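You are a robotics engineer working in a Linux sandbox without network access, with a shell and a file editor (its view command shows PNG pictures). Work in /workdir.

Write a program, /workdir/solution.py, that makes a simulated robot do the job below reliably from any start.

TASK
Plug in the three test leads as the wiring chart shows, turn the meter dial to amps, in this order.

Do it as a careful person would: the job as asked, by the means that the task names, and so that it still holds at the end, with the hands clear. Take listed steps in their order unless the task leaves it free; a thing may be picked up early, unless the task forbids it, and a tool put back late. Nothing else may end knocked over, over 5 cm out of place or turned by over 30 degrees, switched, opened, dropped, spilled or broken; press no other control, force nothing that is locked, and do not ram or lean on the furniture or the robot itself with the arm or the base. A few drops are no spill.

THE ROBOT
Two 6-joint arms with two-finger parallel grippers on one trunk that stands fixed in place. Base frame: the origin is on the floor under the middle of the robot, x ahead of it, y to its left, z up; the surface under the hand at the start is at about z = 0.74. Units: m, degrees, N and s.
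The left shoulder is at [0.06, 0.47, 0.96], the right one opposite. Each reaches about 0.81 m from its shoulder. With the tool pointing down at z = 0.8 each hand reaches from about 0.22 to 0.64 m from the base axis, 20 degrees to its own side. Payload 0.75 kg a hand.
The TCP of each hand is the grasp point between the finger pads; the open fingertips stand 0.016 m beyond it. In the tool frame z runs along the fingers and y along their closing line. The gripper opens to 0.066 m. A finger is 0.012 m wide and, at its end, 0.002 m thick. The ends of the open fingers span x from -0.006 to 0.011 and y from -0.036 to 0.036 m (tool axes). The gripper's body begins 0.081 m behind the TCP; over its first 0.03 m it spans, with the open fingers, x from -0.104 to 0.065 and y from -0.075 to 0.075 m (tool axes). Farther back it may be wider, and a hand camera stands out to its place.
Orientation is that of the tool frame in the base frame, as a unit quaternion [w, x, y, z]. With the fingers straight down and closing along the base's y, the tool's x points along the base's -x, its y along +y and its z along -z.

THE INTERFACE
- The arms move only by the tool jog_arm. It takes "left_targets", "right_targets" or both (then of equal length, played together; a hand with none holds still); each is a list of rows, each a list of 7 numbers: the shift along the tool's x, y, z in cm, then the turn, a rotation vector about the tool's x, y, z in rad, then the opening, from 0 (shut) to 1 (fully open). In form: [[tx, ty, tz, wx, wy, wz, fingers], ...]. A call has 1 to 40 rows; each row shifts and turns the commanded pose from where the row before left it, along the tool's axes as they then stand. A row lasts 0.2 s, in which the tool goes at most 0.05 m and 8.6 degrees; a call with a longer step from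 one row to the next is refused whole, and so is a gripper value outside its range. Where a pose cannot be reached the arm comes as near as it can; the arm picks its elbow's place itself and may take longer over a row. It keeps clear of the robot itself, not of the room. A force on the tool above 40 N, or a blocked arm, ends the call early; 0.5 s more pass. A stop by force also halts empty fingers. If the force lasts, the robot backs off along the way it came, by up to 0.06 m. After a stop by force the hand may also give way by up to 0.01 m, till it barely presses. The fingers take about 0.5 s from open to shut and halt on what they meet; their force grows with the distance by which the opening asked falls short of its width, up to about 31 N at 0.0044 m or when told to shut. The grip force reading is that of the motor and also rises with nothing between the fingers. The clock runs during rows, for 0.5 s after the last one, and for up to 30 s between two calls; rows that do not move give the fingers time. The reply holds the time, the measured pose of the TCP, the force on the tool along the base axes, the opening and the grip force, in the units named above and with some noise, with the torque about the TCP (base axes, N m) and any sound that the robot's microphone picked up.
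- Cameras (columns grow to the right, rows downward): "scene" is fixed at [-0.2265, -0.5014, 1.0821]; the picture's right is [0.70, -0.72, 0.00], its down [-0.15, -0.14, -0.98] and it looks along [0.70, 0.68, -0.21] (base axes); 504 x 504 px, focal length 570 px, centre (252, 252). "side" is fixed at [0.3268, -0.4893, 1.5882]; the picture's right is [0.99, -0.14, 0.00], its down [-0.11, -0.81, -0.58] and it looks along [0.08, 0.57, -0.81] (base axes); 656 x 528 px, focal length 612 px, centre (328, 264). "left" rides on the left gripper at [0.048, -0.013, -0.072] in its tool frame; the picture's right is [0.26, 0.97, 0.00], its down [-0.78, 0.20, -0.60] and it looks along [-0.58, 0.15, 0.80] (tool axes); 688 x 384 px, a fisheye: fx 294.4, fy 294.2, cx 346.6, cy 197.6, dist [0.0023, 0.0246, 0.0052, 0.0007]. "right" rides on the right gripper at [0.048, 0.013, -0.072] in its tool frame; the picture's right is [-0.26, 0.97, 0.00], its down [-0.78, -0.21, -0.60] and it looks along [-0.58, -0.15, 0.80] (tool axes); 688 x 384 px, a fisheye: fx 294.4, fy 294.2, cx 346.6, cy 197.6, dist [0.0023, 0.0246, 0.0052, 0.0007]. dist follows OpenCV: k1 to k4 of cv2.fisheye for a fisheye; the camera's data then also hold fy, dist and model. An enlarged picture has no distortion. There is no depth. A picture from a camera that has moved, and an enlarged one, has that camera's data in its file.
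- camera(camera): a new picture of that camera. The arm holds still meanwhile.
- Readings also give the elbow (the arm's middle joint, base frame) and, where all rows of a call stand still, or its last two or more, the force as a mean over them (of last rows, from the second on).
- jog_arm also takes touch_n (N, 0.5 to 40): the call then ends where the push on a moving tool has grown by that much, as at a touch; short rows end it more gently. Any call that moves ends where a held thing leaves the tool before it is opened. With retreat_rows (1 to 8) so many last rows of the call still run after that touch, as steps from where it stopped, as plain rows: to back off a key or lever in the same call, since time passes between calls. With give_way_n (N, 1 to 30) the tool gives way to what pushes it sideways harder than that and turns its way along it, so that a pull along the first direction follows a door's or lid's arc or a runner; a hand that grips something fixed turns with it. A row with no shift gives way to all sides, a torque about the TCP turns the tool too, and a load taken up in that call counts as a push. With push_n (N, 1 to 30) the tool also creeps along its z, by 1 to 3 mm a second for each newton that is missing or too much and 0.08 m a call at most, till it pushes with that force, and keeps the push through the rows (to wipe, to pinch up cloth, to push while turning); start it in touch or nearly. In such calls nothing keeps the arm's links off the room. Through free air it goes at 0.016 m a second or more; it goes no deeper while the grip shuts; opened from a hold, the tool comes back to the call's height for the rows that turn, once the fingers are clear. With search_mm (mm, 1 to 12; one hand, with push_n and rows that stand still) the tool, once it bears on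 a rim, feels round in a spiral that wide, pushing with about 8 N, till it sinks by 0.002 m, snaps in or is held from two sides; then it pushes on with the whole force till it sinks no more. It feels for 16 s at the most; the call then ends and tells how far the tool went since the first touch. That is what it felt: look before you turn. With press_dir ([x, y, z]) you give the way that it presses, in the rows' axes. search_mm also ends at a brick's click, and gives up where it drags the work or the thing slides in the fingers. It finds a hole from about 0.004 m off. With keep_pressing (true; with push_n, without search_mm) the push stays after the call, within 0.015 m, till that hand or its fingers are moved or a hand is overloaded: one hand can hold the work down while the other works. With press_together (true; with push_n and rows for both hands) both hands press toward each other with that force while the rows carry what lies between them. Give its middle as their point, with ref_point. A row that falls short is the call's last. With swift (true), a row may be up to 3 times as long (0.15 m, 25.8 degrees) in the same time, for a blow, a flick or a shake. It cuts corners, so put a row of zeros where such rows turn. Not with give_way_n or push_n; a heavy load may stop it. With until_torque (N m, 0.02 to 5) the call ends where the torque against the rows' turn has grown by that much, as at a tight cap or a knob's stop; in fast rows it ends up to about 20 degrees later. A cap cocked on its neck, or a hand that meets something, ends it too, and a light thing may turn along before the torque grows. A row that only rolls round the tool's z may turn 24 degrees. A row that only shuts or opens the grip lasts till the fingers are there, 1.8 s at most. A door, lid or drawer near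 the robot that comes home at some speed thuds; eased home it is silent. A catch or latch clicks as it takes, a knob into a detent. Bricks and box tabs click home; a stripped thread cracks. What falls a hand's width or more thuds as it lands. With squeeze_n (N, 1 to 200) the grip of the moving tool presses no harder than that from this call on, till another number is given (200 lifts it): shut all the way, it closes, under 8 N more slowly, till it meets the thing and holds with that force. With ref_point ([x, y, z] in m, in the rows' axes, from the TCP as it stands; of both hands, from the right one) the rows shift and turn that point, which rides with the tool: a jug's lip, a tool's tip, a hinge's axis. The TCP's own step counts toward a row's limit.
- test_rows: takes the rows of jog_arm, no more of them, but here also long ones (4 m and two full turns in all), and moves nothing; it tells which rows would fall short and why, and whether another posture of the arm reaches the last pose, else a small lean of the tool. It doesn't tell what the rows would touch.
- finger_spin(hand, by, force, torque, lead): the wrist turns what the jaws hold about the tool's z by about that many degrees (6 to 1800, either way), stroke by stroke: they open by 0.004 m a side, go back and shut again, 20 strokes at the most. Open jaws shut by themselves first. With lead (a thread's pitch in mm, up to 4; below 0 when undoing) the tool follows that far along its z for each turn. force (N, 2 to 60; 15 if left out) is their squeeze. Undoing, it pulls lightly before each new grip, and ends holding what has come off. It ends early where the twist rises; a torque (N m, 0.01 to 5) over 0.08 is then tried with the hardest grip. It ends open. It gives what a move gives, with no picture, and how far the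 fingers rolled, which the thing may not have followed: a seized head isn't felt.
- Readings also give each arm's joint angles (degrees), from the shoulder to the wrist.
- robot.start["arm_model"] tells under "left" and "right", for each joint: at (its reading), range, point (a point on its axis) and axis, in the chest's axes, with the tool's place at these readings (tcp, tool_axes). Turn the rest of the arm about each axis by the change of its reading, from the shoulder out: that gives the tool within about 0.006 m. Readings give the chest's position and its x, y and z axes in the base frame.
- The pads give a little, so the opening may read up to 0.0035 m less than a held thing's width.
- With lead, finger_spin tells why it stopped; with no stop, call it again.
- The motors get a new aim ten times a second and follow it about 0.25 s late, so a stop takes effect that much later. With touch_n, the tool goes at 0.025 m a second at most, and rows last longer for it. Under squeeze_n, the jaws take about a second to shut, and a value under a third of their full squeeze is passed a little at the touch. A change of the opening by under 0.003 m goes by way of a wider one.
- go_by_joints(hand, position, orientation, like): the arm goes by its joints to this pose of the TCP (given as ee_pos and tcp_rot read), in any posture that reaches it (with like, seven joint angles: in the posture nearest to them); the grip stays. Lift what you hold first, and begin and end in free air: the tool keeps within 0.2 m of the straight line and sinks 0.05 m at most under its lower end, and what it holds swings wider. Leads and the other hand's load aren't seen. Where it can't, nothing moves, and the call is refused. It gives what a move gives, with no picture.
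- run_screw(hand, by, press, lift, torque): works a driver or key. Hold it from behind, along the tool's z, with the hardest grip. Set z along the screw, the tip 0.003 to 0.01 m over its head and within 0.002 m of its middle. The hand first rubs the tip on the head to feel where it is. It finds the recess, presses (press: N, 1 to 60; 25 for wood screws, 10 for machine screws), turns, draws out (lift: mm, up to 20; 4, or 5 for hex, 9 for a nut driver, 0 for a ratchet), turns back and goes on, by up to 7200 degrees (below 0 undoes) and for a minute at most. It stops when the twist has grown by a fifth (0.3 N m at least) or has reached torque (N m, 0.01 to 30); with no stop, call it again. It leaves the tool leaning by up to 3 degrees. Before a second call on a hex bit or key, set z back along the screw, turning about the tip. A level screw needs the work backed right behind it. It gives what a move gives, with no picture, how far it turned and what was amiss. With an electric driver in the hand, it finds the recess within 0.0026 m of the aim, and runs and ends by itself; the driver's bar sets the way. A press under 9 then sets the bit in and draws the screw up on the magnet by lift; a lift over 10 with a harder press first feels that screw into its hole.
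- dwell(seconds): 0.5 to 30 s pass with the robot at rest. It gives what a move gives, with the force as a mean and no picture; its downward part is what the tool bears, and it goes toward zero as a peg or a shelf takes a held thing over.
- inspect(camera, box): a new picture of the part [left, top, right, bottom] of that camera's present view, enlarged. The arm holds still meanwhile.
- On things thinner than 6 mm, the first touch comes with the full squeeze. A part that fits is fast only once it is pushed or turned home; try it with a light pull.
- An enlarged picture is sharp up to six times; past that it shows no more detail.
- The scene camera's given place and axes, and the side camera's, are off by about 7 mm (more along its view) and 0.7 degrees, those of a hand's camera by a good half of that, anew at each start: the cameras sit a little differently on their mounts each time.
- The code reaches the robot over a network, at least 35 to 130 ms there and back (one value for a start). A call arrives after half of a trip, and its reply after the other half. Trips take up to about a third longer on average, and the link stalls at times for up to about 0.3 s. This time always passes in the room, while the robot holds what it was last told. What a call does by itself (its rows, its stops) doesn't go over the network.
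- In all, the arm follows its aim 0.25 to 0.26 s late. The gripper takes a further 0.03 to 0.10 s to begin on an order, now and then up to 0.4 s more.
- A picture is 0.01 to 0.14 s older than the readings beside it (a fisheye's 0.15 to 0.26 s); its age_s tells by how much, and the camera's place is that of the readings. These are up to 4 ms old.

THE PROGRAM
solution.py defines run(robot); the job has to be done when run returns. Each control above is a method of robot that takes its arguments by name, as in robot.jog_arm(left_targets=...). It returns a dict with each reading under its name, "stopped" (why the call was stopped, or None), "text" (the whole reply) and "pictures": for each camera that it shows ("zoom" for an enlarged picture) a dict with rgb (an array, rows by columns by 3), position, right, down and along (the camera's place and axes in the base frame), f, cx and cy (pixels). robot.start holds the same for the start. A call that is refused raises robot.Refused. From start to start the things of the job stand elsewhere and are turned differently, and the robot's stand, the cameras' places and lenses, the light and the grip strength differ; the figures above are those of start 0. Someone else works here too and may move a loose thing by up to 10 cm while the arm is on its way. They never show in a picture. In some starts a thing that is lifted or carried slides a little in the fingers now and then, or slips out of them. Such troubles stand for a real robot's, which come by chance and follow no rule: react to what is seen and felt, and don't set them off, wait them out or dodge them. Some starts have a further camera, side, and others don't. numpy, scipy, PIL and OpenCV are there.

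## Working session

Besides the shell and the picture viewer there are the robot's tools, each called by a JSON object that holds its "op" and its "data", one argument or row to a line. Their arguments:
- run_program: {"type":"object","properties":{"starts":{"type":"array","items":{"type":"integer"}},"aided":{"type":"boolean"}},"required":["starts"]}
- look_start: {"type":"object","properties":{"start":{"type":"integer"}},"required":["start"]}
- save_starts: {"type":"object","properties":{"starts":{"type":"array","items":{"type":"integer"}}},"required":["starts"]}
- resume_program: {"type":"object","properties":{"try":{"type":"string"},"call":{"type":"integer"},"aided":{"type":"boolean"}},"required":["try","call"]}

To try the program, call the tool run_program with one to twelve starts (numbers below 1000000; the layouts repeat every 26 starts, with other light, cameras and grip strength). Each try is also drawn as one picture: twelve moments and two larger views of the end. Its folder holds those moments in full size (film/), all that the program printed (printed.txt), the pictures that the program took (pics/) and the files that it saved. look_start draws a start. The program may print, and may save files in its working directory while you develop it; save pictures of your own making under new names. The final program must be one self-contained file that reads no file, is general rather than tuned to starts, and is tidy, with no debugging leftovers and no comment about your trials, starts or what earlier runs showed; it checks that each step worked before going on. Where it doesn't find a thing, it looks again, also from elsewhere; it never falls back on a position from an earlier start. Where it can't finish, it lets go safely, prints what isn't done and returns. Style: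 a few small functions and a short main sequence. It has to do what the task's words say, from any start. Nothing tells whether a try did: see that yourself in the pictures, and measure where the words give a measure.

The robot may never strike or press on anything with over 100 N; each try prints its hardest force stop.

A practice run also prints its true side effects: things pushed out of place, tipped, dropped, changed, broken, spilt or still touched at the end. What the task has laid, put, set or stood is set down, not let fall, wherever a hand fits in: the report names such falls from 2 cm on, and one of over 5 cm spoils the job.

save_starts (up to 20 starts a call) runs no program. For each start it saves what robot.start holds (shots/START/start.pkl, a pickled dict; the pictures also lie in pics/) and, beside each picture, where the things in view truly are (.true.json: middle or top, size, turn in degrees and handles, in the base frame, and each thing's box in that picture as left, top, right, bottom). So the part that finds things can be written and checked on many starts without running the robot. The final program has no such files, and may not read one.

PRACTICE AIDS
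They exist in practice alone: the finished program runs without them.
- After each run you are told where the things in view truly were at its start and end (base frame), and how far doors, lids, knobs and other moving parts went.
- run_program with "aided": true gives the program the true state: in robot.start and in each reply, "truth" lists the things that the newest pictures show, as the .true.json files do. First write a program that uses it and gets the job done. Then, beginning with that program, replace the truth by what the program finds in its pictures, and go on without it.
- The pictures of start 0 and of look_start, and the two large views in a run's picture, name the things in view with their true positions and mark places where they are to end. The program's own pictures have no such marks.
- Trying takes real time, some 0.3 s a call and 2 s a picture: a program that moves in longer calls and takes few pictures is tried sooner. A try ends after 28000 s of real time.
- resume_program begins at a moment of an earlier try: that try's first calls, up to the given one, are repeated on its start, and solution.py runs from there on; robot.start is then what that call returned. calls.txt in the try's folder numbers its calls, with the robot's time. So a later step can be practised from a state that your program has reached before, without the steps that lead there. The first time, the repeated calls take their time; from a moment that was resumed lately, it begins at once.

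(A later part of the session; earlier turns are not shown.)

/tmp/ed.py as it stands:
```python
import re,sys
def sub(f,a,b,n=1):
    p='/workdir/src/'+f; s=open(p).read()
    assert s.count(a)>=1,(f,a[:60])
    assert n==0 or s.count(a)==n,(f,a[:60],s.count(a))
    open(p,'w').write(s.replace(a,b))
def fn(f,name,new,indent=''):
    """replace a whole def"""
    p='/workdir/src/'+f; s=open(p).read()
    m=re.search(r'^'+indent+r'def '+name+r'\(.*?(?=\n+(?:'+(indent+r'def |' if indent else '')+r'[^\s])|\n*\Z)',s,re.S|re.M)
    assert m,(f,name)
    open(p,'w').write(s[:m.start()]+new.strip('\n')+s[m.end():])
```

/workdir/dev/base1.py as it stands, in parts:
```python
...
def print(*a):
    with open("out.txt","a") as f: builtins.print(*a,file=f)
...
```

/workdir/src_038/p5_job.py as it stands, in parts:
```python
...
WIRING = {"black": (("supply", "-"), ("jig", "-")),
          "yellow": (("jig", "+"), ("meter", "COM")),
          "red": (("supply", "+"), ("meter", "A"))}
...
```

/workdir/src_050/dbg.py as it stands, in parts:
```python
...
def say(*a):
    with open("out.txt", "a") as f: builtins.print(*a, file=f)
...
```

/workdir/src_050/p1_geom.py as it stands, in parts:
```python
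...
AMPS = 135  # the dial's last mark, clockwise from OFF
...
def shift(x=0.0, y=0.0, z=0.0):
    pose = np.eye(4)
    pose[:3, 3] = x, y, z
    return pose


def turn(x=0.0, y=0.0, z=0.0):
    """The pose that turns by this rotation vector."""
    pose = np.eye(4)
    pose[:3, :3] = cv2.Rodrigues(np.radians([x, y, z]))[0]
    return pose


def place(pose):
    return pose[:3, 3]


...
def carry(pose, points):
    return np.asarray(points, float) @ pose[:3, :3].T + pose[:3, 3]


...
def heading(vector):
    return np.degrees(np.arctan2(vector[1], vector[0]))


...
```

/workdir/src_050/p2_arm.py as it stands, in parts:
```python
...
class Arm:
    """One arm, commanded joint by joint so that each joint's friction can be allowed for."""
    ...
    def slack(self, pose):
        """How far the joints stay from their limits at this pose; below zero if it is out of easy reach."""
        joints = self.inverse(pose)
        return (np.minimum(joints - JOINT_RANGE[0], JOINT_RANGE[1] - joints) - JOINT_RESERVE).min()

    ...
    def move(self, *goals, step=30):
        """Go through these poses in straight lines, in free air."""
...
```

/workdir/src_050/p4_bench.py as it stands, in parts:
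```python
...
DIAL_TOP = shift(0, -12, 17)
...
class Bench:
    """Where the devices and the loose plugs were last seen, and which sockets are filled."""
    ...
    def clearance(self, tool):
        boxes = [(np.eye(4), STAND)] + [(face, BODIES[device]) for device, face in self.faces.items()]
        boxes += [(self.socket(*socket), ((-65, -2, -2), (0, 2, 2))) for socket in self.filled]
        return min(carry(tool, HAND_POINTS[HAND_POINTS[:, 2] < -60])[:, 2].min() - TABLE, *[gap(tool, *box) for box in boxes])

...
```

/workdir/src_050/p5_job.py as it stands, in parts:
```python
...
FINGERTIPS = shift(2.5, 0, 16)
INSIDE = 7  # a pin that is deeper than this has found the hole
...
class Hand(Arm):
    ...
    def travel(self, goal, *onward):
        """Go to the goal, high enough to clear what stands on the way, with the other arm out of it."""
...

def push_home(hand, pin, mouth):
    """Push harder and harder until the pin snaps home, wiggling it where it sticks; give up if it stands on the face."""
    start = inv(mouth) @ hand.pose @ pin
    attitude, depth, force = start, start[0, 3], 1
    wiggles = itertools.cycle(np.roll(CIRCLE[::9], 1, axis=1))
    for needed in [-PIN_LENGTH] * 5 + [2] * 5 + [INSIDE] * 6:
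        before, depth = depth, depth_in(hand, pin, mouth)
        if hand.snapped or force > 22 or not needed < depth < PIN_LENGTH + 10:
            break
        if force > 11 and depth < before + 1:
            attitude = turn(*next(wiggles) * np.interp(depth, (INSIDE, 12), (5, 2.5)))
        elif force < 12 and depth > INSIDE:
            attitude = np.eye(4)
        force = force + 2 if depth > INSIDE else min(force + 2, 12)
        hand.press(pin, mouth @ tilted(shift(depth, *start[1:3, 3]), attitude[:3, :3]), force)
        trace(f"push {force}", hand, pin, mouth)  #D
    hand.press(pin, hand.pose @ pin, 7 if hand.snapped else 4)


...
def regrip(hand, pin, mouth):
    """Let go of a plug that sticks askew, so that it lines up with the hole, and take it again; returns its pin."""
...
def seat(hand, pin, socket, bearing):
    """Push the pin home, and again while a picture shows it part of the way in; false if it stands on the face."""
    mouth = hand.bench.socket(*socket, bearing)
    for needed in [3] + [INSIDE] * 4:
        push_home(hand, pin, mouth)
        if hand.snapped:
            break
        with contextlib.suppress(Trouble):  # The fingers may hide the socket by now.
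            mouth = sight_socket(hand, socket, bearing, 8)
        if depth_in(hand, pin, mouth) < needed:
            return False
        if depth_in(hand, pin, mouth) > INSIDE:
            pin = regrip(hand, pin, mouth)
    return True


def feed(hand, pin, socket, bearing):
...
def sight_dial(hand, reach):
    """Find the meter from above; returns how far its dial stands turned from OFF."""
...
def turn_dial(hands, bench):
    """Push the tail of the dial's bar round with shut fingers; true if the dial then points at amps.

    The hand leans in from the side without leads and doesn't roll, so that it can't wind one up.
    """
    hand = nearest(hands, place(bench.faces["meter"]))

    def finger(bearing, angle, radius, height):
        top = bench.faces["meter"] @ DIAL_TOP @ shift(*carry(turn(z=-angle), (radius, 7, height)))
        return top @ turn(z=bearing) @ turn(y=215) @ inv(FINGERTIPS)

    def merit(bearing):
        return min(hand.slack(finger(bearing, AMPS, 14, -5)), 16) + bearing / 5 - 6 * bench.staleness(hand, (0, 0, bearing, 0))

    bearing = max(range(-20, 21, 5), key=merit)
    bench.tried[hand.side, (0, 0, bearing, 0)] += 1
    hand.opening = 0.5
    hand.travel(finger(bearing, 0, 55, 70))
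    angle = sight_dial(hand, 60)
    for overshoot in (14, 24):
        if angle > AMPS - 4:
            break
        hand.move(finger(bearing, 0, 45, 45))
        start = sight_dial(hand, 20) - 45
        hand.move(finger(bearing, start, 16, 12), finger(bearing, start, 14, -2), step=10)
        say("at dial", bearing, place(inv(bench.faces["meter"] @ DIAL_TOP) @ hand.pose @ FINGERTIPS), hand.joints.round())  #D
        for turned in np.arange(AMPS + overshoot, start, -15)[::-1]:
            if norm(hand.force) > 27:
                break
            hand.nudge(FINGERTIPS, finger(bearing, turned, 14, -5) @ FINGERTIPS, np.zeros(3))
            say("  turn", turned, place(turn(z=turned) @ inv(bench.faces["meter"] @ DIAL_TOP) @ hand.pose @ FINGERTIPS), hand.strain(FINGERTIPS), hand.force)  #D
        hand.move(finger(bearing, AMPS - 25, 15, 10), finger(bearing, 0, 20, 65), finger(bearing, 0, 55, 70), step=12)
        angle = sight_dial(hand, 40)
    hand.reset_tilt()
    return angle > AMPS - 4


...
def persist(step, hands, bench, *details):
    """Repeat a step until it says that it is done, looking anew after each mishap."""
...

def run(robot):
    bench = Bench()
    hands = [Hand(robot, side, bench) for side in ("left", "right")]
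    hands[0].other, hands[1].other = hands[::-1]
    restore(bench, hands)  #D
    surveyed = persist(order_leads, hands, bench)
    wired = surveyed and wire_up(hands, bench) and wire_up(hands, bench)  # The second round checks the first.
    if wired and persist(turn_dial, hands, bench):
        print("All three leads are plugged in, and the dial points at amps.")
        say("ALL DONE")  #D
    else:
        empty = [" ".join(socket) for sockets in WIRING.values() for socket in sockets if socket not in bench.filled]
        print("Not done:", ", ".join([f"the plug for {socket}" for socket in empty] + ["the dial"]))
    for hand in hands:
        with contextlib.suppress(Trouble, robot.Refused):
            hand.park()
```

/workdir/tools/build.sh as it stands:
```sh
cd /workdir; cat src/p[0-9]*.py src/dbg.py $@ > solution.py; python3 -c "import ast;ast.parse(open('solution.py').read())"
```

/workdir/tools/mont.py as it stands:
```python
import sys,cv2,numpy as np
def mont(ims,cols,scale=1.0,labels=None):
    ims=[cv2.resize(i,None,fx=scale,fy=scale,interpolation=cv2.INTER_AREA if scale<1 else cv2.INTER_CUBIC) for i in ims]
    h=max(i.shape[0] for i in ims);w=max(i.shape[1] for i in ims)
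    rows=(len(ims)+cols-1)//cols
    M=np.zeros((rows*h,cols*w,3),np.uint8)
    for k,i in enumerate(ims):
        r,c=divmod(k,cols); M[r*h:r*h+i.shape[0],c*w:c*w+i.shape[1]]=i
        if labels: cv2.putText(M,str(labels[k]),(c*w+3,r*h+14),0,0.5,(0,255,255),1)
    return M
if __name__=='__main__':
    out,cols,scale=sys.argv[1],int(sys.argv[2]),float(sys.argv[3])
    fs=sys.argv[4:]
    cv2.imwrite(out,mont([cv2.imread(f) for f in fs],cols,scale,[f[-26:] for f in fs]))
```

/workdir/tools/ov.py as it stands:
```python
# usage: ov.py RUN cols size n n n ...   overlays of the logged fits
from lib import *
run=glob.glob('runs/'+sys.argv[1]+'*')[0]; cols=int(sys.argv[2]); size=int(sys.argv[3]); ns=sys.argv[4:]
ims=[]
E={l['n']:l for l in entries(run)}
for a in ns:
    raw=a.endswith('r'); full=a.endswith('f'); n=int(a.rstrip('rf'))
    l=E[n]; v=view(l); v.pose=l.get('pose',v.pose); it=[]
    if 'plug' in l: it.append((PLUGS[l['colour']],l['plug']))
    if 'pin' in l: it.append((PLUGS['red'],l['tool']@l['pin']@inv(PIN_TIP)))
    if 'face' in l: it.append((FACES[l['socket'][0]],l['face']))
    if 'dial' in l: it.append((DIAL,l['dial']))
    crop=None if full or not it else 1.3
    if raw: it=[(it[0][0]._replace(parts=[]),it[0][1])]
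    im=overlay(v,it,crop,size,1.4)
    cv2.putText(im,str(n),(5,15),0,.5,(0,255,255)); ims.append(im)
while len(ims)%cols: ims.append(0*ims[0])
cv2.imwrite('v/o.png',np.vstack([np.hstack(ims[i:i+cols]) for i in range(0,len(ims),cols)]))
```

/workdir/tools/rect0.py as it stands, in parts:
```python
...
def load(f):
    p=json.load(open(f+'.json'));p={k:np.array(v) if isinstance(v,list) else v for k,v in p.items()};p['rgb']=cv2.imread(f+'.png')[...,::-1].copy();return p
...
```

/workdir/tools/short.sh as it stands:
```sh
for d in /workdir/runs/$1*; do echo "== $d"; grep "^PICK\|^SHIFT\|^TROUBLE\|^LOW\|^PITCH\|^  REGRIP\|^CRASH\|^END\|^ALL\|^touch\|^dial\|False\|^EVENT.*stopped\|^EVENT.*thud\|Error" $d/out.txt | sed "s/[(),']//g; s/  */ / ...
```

View /workdir/v/o.png

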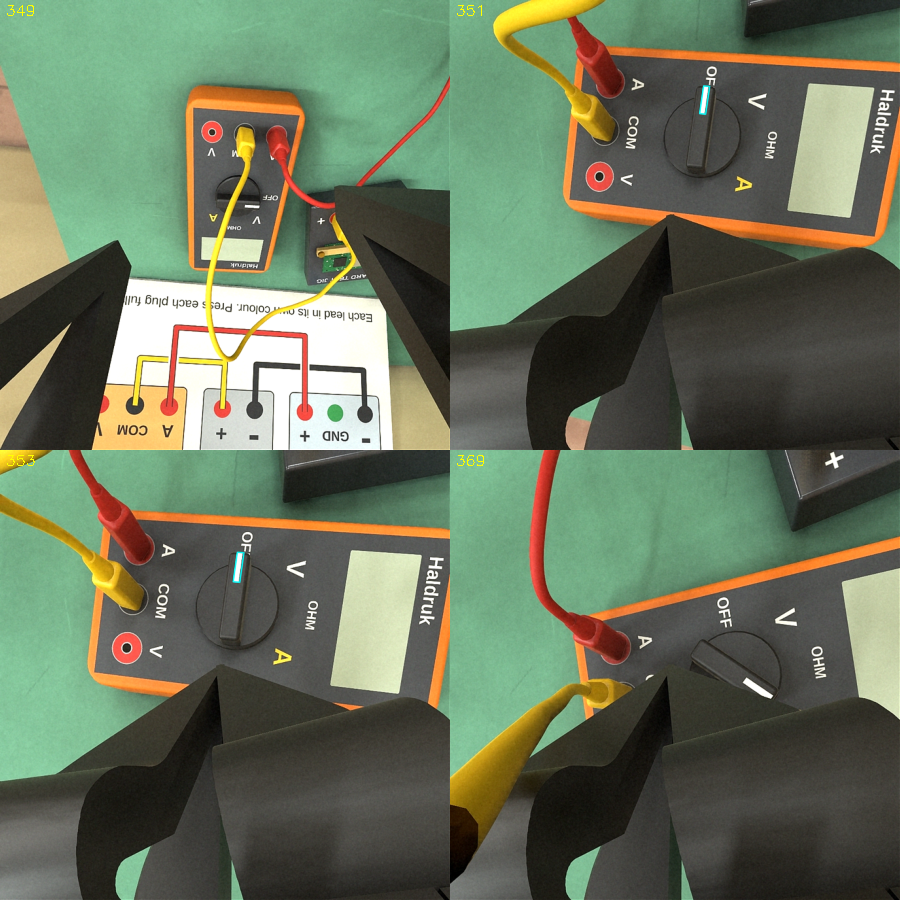

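```bash
cd /workdir && cat tools/resume.sh; ls shots | tr '\n' ' '; cat > tools/t28.py <<'EOF'
from lib import *
class R: start=pickle.load(open('shots/0/start.pkl','rb'))
A=Arm(R,'right')
for run in sorted(glob.glob('runs/049_*')+glob.glob('runs/050_*')+['runs/047_start217','runs/047_start222']):
    marks=[]
    for t in open(run+'/out.txt'):
        if t.startswith('MARK'): m=t.split()[1]
        if t.startswith('dial'): break
    b=Bench(); b.__dict__.update(pickle.load(open(f'{run}/state{m}.pkl','rb'))[1]); F=b.faces['meter']
    def finger(bearing, angle, radius, height, lean):
        return F @ DIAL_TOP @ shift(*carry(turn(z=-angle), (radius, 7, height))) @ turn(z=bearing) @ turn(y=180+lean) @ inv(FINGERTIPS)
    out=[]
    for lean in (35,50):
        be=max(range(-20,21,5),key=lambda be:min(A.slack(finger(be,AMPS,14,-5,lean)),16)+be/5)
        out.append((be,[round(A.slack(finger(be,*a,lean))) for a in ((AMPS,14,-5),(-45,14,-2),(0,65,20),(0,110,60))],round(b.clearance(finger(be,0,14,-5,lean)))))
    print(run[5:],m,place(F)[:2],round(heading(F[:,0])),out)
EOF
python3 tools/t28.py
```

```text
# usage: resume.sh RUN CALL : builds a solution.py that starts from that mark
cd /workdir; echo "STATE = '$(base64 -w0 runs/$1*/state$2.pkl)'" > /tmp/state.py; sh tools/build.sh /tmp/state.py
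0 1 10 11 12 13 14 15 16 17 18 19 2 20 21 22 23 24 25 26 27 28 29 3 30 31 32 33 34 35 36 37 38 39 4 5 6 7 8 9 047_start217 340 [ 547.4 -129. ] -102 [(15, [16, 13, 22, 30], 6), (10, [16, 13, 21, 29], 4)]
047_start222 313 [548.3 -79.6] -103 [(0, [16, 14, 24, 30], 6), (0, [16, 14, 23, 30], 4)]
049_start255 567 [ 520.8 -251.8] -96 [(20, [23, 19, 25, 30], 6), (20, [18, 14, 19, 24], 4)]
049_start257 321 [ 532.3 -233.9] -83 [(20, [16, 11, 15, 18], 6), (5, [17, 12, 16, 19], 4)]
049_start260 297 [586.3 -98.4] -104 [(-10, [15, 12, 21, 25], 6), (-5, [14, 12, 21, 27], 4)]
049_start261 296 [ 572.7 -104.8] -85 [(-20, [16, 12, 20, 25], 6), (-20, [16, 13, 19, 25], 4)]
049_start262 383 [ 542.7 -106.2] -88 [(0, [16, 12, 20, 26], 6), (-5, [16, 13, 20, 26], 4)]
049_start263 455 [ 572.6 -135.6] -81 [(-15, [16, 11, 17, 22], 6), (-20, [17, 13, 18, 22], 4)]
049_start264 303 [ 547.1 -156.8] -113 [(20, [19, 17, 27, 35], 6), (20, [17, 15, 24, 32], 4)]
049_start266 283 [ 534.5 -219.4] -97 [(20, [20, 16, 23, 28], 6), (20, [15, 11, 17, 23], 4)]
049_start268 278 [543.1 -66.9] -98 [(-5, [16, 13, 23, 30], 6), (-5, [16, 14, 23, 29], 4)]
049_start270 398 [ 565.4 -181.9] -93 [(10, [15, 11, 18, 23], 6), (0, [16, 13, 19, 24], 4)]
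049_start271 488 [ 538.2 -229.8] -99 [(20, [20, 16, 23, 29], 6), (20, [16, 12, 18, 24], 4)]
049_start278 309 [ 566.2 -189.3] -92 [(10, [15, 10, 17, 23], 6), (0, [16, 12, 18, 23], 4)]
050_start265 390 [ 568.6 -184.4] -89 [(5, [15, 11, 17, 22], 6), (-5, [17, 13, 18, 23], 4)]
050_start267 414 [ 579.3 -129.2] -101 [(0, [15, 12, 21, 29], 6), (-5, [17, 14, 22, 29], 4)]
050_start272 544 [ 586.8 -117.3] -88 [(-20, [16, 12, 19, 25], 6), (-20, [16, 13, 19, 25], 4)]
050_start273 357 [ 592.5 -273.7] -79 [(-5, [15, 9, 12, 12], 6), (-15, [16, 11, 13, 14], 4)]
050_start275 330 [ 534.2 -165.7] -87 [(15, [15, 11, 17, 22], 6), (5, [16, 12, 17, 22], 4)]
050_start276 315 [ 579.4 -212.7] -89 [(0, [17, 12, 18, 22], 6), (-5, [16, 12, 17, 21], 4)]
050_start277 464 [ 591.4 -214.4] -94 [(0, [17, 12, 19, 24], 6), (-5, [16, 12, 18, 23], 4)]
050_start279 407 [511.7 -90.8] -93 [(15, [15, 12, 21, 27], 6), (5, [17, 14, 22, 29], 4)]
050_start280 349 [ 543.  -218.9] -90 [(20, [16, 11, 17, 21], 6), (10, [15, 11, 16, 21], 4)]
050_start282 281 [ 564.7 -252.8] -103 [(20, [18, 14, 22, 27], 6), (15, [16, 12, 19, 25], 4)]
050_start284 293 [ 608.2 -127. ] -78 [(-20, [10, 3, 9, 13], 6), (-20, [10, 4, 9, 13], 4)]
050_start285 396 [ 609.8 -258. ] -90 [(-5, [15, 10, 15, 19], 6), (-15, [17, 13, 17, 21], 4)]
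```

```bash
cd /workdir && cat > /tmp/e9.py <<'EOF'
from ed import *
sub('p5_job.py','''    The hand leans in from the side without leads and doesn't roll, so that it can't wind one up.
''','''    The hand comes and goes low, on the side without leads, and doesn't roll, so that it neither lifts one nor winds it up.
''')
sub('p5_job.py','turn(y=215) @ inv(FINGERTIPS)','turn(y=230) @ inv(FINGERTIPS)')
sub('p5_job.py','''    hand.travel(finger(bearing, 0, 55, 70))
''','''    hand.travel(finger(bearing, 0, 95, 55))
''')
sub('p5_job.py','''        hand.move(finger(bearing, 0, 45, 45))
''','''        hand.move(finger(bearing, 0, 68, 22))
''')
sub('p5_job.py','''        hand.move(finger(bearing, AMPS - 25, 15, 10), finger(bearing, 0, 20, 65), finger(bearing, 0, 55, 70), step=12)
        angle = sight_dial(hand, 40)
''','''        hand.move(finger(bearing, AMPS - 25, 15, 12), finger(bearing, 0, 72, 22), step=12)
        angle = sight_dial(hand, 40)
    hand.move(finger(bearing, 0, 125, 55))
''')
sub('p5_job.py','''    if wired and persist(turn_dial, hands, bench):
        print("All three leads are plugged in, and the dial points at amps.")
        say("ALL DONE")  #D
    else:
        empty = [" ".join(socket) for sockets in WIRING.values() for socket in sockets if socket not in bench.filled]
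        print("Not done:", ", ".join([f"the plug for {socket}" for socket in empty] + ["the dial"]))
''','''    turned = wired and persist(turn_dial, hands, bench)
    report(bench, turned)
''')
sub('p5_job.py','''def run(robot):
''','''def report(bench, turned):
    undone = [f"the plug for {device} {name}" for sockets in WIRING.values() for device, name in sockets
              if (device, name) not in bench.filled] + ([] if turned else ["the dial"])
    print("Not done: " + ", ".join(undone) if undone else "All three leads are plugged in, and the dial points at amps.")
    say("ALL DONE" if not undone else "ALL NOT")  #D


def run(robot):
''')
EOF
python3 /tmp/e9.py && sh tools/resume.sh 050_start280 349
```

```text
(no output)
```

{"op": "resume_program", "data": {
  "try": "runs/050_start280",
  "call": 349
}}

```text
start 280: the program ran to its end; ended at 616 s after 34 calls; force stops 0; side effects: none; picture: runs/051_start280/film.png
truly, at the start (base frame, m): red test lead middle [0.282, -0.036, 0.743]; red banana plug middle [0.314, 0.224, 0.746], turned -92.0 degrees; red banana plug middle [0.249, -0.296, 0.746], turned -113.0 degrees; yellow test lead middle [0.321, -0.166, 0.743]; yellow banana plug middle [0.316, 0.031, 0.746], turned -71.0 degrees; yellow banana plug middle [0.327, -0.363, 0.746], turned -102.0 degrees; black test lead middle [0.42, -0.005, 0.743]; black banana plug middle [0.457, 0.209, 0.746], turned -86.0 degrees; black banana plug middle [0.383, -0.219, 0.746], turned -122.0 degrees; meter dial middle [0.529, -0.213, 0.782], turned to 0.0 degrees (shut 0.0, open 135.0); bench supply middle [0.571, 0.091, 0.81], turned -95.0 degrees; orange multimeter middle [0.541, -0.213, 0.758], turned -88.0 degrees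; teal microscope camera middle [0.303, 0.298, 0.759], turned -84.0 degrees; test jig middle [0.584, -0.075, 0.759], turned -74.0 degrees; rubber eye cup middle [0.372, 0.322, 0.747], turned -90.0 degrees; eyepiece middle [0.438, 0.322, 0.764], turned -90.0 degrees
truly, at the end (base frame, m): red test lead middle [0.42, -0.052, 0.779]; red banana plug middle [0.466, 0.07, 0.782], turned 84.0 degrees; red banana plug middle [0.476, -0.186, 0.789], turned 153.0 degrees; yellow test lead middle [0.542, -0.191, 0.874]; yellow banana plug middle [0.55, -0.106, 0.781], turned 7.0 degrees; yellow banana plug middle [0.477, -0.212, 0.789], turned 83.0 degrees; black test lead middle [0.461, 0.036, 0.781]; black banana plug middle [0.472, 0.13, 0.782], turned 84.0 degrees; black banana plug middle [0.539, -0.067, 0.781], turned -172.0 degrees; meter dial middle [0.533, -0.21, 0.782], turned to 134.7 degrees (shut 0.0, open 135.0); short spacer middle [0.303, 0.436, 0.751], turned -97.0 degrees; red column knob middle [0.303, 0.367, 0.748], turned -90.0 degrees; teal microscope camera middle [0.303, 0.298, 0.759], turned -84.0 degrees; long spacer middle [0.303, 0.506, 0.76], turned -85.0 degrees; camera adapter middle [0.372, 0.472, 0.761], turned -90.0 degrees; rubber eye cup middle [0.372, 0.392, 0.747], turned -90.0 degrees
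truly, parts that move: meter dial turns from 0 (shut) to 135 (open) degrees: 0 at the start, 0 to 135 on the way, 134.7 at the end
All three leads are plugged in, and the dial points at amps.
```

```bash
cd /workdir && grep "^dial\|^at dial\|^  turn\|EVENT" runs/051_start280/out.txt | sed "s/  */ /g" | cut -c1-100; python3 tools/ov.py 051_start280 3 380 $(grep -B1 "^dial" runs/051_start280/out.txt | grep pic | tr -d ' #pic' | sed 's/$/f/')
```

```text
dial 0.65 moved [-5.7 5.3 7.8] [-1. 2.9 -0.1] angle 1
dial 0.61 moved [-1.2 0.1 0.6] [-0.3 0. 0.1] angle 1
at dial 10 [ 3.4 15.8 -0.8] [ 9. 55. 68. 57. 73. 63.]
 turn -31.0 [12.6 6.9 -3.4] [ 0.8 -1.1 -1.6] [-8.2 -0.8 4.2]
 turn -16.0 [13.7 6.5 -5.6] [ 1.4 -1.2 -0.9] [-16.1 -1.7 4.7]
 turn -1.0 [13.3 7.6 -4.7] [ 0.9 -1.8 -1.2] [-13.6 -1.4 3.3]
 turn 14.0 [14.3 7.7 -5.1] [ 0.4 -1.4 -1. ] [-10.2 0.3 4.2]
 turn 29.0 [15.1 8.5 -4.7] [-0.3 0.3 -1.3] [-15.2 -2.3 4.1]
 turn 44.0 [12.6 9.7 -4.5] [-3.1 1.2 -1.8] [-0.6 -2.1 2.2]
EVENT #373 ['heard: click']
 turn 59.0 [15.3 6.9 -5. ] [-1.8 1.6 -1.8] [-9.6 -3.1 3.8]
 turn 74.0 [14.2 7.7 -5.2] [-1.6 2.4 -1.6] [ 8.7 -1.4 2.8]
EVENT #375 ['heard: click']
 turn 89.0 [14.6 8.1 -5.3] [-0.9 3.6 -1.4] [-15.2 -4.5 5.2]
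 turn 104.0 [17.8 5.1 -5.2] [ 2.3 0.8 -1.1] [-13.3 -3.5 5.9]
EVENT #377 ['heard: click']
 turn 119.0 [14.3 6.5 -5.7] [ 2.5 0.2 -0.5] [-9.3 -4.8 8.1]
 turn 134.0 [12.1 9.8 -5.7] [3.2 3.5 0.1] [-15.6 -7.9 9.1]
 turn 149.0 [ 9.6 7.9 -5.7] [1.7 7.8 0.9] [-17. -11.5 10.4]
dial 0.82 moved [-2.5 3.1 0.2] [-0.2 -1.2 -0.4] angle 135
```

View /workdir/v/o.png

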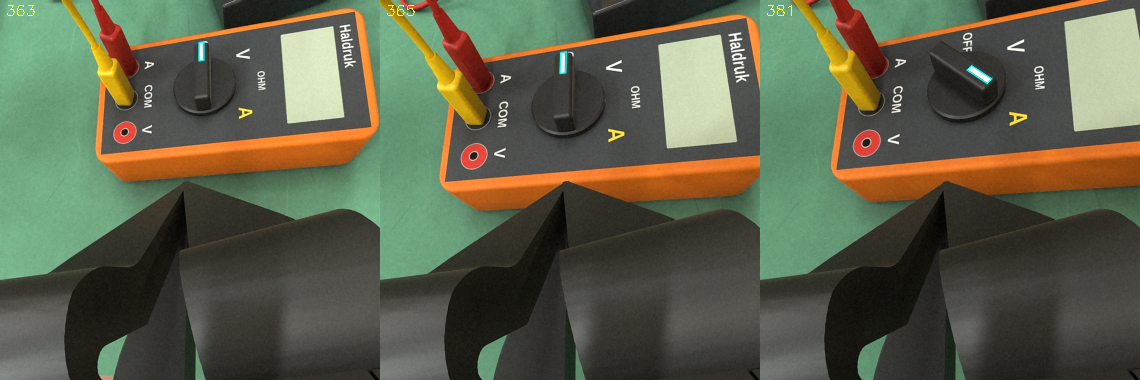

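```bash
cd /workdir && for r in 272 277 279 267; do sh tools/short.sh 050_start$r | cut -c1-100 | grep -v "^dial\|^ALL\|^END" | awk '/^PICK/{p=$0;next} /^SHIFT/{next} {if(p)print p;p="";print}' ; done; grep -h "^in hand\|^INSERT" runs/049_start255/out.txt runs/050_start272/out.txt | cut -c1-100 | sed -n '1,4p;15,18p'; python3 tools/ov.py 049_start271 4 300 68 74f 92f 109f $(awk '/ pic$/{n=substr($1,2)+0; if(n>109&&n<171)printf n"f "}' runs/049_start271/out.txt)
```

```text
== /workdir/runs/050_start272
PICK black 424 201 743|93 left for supply - [ 40. 0. -24. 0.]
 REGRIP 12.0 10.9 [11.2 -0.3 -0.6] [-1 0 0] s [0 0 0] F [-4 9 2]
LOW socket 0.09930589992417149
 REGRIP 12.0 11.3 [11. 3.4 -1.8] [0 0 0] s [ 1 -1 1] F [-5 0 -1]
LOW socket 0.13325731504394212
 REGRIP 12.0 11.3 [12.5 2.6 -0.6] [-1 0 0] s [0 0 0] F [ 2 -14 -5]
LOW socket 0.09142244135439391
 REGRIP 12.0 11.1 [11.2 2.8 0.2] [1 1 1] s [ 0 -1 0] F [ 1 -9 2]
RESULT supply - False
TROUBLE #130 the plug didnt go into supply -
PICK red 395 -76 750|4 left for supply + [ 40. 0. -24. 0.]
touch [ 2.1 -0.1 -0.8] on face [0. 0.6 3.2]
touch [ 2.1 -0.2 -1.8] on face [0. 0.4 2.2]
touch [-1.5 -0.5 -2.2] on face [-0. -0.9 -5.1]
touch [ 2.2 -0.2 -1.3] on face [0. 0.4 2.8]
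== /workdir/runs/050_start277
PICK yellow 358 -248 755|-146 right for meter COM [40. 0. 24. 0.]
touch [-0.4 -1.9 -2.7] on face [ 0. -1.8 -3.4]
touch [0.1 0.8 1. ] on face [0. 0.8 1.1]
touch [-0. -0.3 -1.5] on face [ 0. -0.3 -1.5]
touch [-0. 0.8 2.6] on face [0. 0.8 2.6]
touch [ 0.1 -1.6 -1.6] on face [ 0. -1.6 -1.5]
touch [ 0.3 0.1 -1.5] on face [ 0. 0.1 -1. ]
RESULT meter COM False
TROUBLE #290 the plug didnt go into meter COM
PICK yellow 351 -251 750|-129 right for meter COM [40. 0. 0. 0.]
touch [ 1.8 -0.3 -1.1] on face [ 0. -0.7 1.8]
== /workdir/runs/050_start279
PICK yellow 356 246 747|80 left for jig + [40. 0. 0. 0.]
touch [ 0.5 0.7 -0.2] on face [0. 0.8 0.7]
touch [-0.6 1.4 -1.1] on face [ 0. 1.2 -2.4]
touch [-0.1 1.5 -2.9] on face [ 0. 1.5 -3.1]
PICK red 322 329 745|82 left for supply + [40. 0. 0. 0.]
touch [ 0.6 -0.9 -0.1] on face [ 0. -0.7 1. ]
touch [-0.6 -2. -1. ] on face [ 0. -2.2 -2.2]
touch [ 1.1 -0.9 -1.1] on face [ 0. -0.4 1.1]
PICK red 265 -190 741|-94 right for meter A [ 40. 0. -12. 0.]
touch [-0.6 -3.1 0.5] on face [ 0. -2.9 -0.6]
touch [-0.2 1. 0.7] on face [0. 1.1 0.3]
== /workdir/runs/050_start267
PICK black 465 301 742|89 left for supply - [ 40. -14. -24. 0.]
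 REGRIP 11.6 11.1 [11.1 -0.4 0.4] [1 0 0] s [0 0 0] F [-4 9 -1]
PICK yellow 348 54 761|153 right for meter COM [ 40. -7. -24. 0.]
touch [-0.9 -2.3 -0.5] on face [ 0. -2.2 -2.1]
touch [-0.4 0.7 1.2] on face [0. 0.7 0.5]
touch [ 0.3 1.9 -0.6] on face [ 0. 1.8 -0.1]
touch [-0.3 1.1 2. ] on face [0. 1.1 1.5]
touch [ 0.1 -2. -0.5] on face [ 0. -2. -0.3]
in hand [-1.4  0.6  0. ] pitch -0.1 tip [ 1.  -0.2 -2.3]
INSERT ('supply', '-') left bearing [12. 90.] [ 57.  41.  93. -56.  45. -71.]
in hand [-1. -0.  0.] pitch 8.3 tip [ 0.2 -0.6 -5. ]
INSERT ('supply', '-') left bearing [11. 90.] [ 55.  40. 102. -79.  42. -54.]
in hand [ 0.4 -0.6  0. ] pitch -3.0 tip [ 0.8 -0.   0.1]
INSERT ('supply', '-') left bearing [10. 80.] [ 49.  31. 110. -57.  44. -77.]
in hand [-1.5 -0.2 -0. ] pitch -0.1 tip [ 1.1 -0.4 -2.5]
INSERT ('supply', '-') left bearing [ 8. 80.] [ 46.  30. 113. -62.  39. -78.]
```

View /workdir/v/o.png

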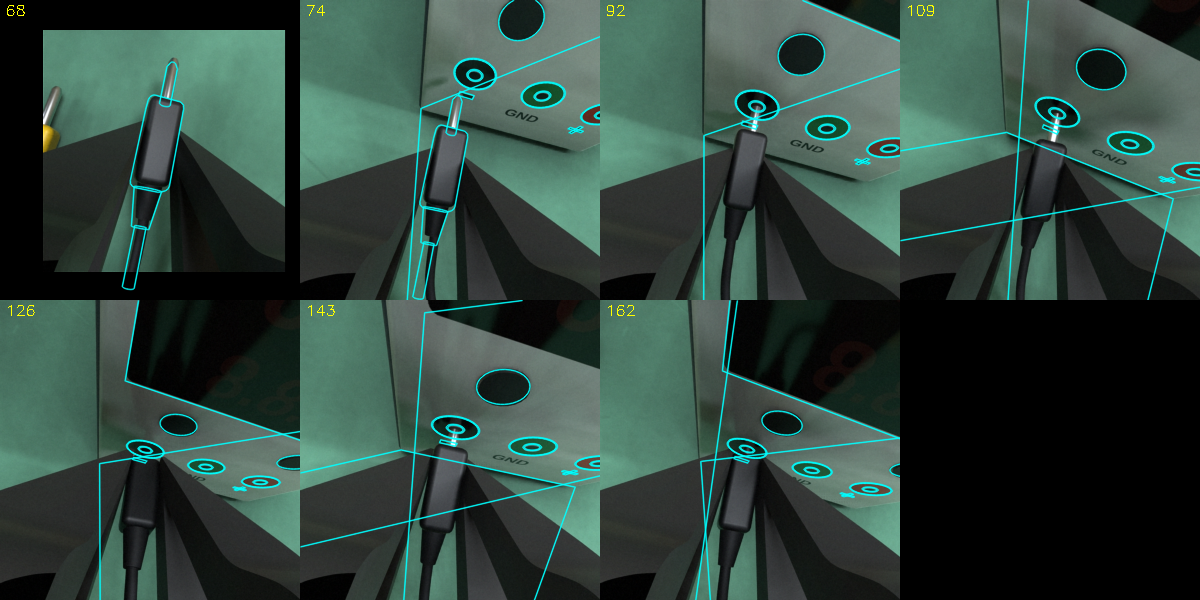

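```bash
cd /workdir && cat > tools/t29.py <<'EOF'
import glob,collections,sys
C=collections.Counter();D=collections.Counter()
for r in sorted(sum((glob.glob(f'runs/{b}_*/out.txt') for b in sys.argv[1:]),[])):
    for t in open(r):
        if t.startswith('INSERT'): n=m=0; dev=t.split("'")[1]
        if 'REGRIP' in t: n+=1
        if t.startswith('touch'): m+=1
        if t.startswith('RESULT'): ok=t.split()[-1]; C[dev=='supply',n,ok]+=1; D[m,ok]+=1
print('regrips (supply?,n,ok)',sorted(C.items())); print('touches',sorted(D.items()))
EOF
python3 tools/t29.py 036 038 042 045 047 049 050
```

```text
regrips (supply?,n,ok) [((False, 0, 'False'), 3), ((False, 0, 'True'), 292), ((False, 1, 'True'), 4), ((True, 0, 'False'), 1), ((True, 0, 'True'), 136), ((True, 1, 'True'), 11), ((True, 2, 'True'), 1), ((True, 3, 'False'), 2), ((True, 4, 'False'), 2), ((True, 5, 'False'), 1)]
touches [((0, 'False'), 2), ((0, 'True'), 384), ((1, 'False'), 1), ((1, 'True'), 40), ((2, 'True'), 8), ((3, 'True'), 7), ((4, 'True'), 2), ((5, 'False'), 2), ((5, 'True'), 3), ((6, 'False'), 4)]
```

```bash
cd /workdir && cat > /tmp/e10.py <<'EOF'
from ed import *
sub('p5_job.py','''    for needed in [3] + [INSIDE] * 4:
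        push_home(hand, pin, mouth)
        if hand.snapped:
''','''    push_home(hand, pin, mouth)
    for needed in (3, INSIDE):
        if hand.snapped:
''')
sub('p5_job.py','''            pin = regrip(hand, pin, mouth)
    return True
''','''            pin = regrip(hand, pin, mouth)
        push_home(hand, pin, mouth)
    return True
''')
EOF
python3 /tmp/e10.py && sh tools/build.sh; python3 -c "print([(s,s%26) for s in (306,269,274,288,281,297,298,303,289,287,304,296)])"
```

```text
[(306, 20), (269, 9), (274, 14), (288, 2), (281, 21), (297, 11), (298, 12), (303, 17), (289, 3), (287, 1), (304, 18), (296, 10)]
```

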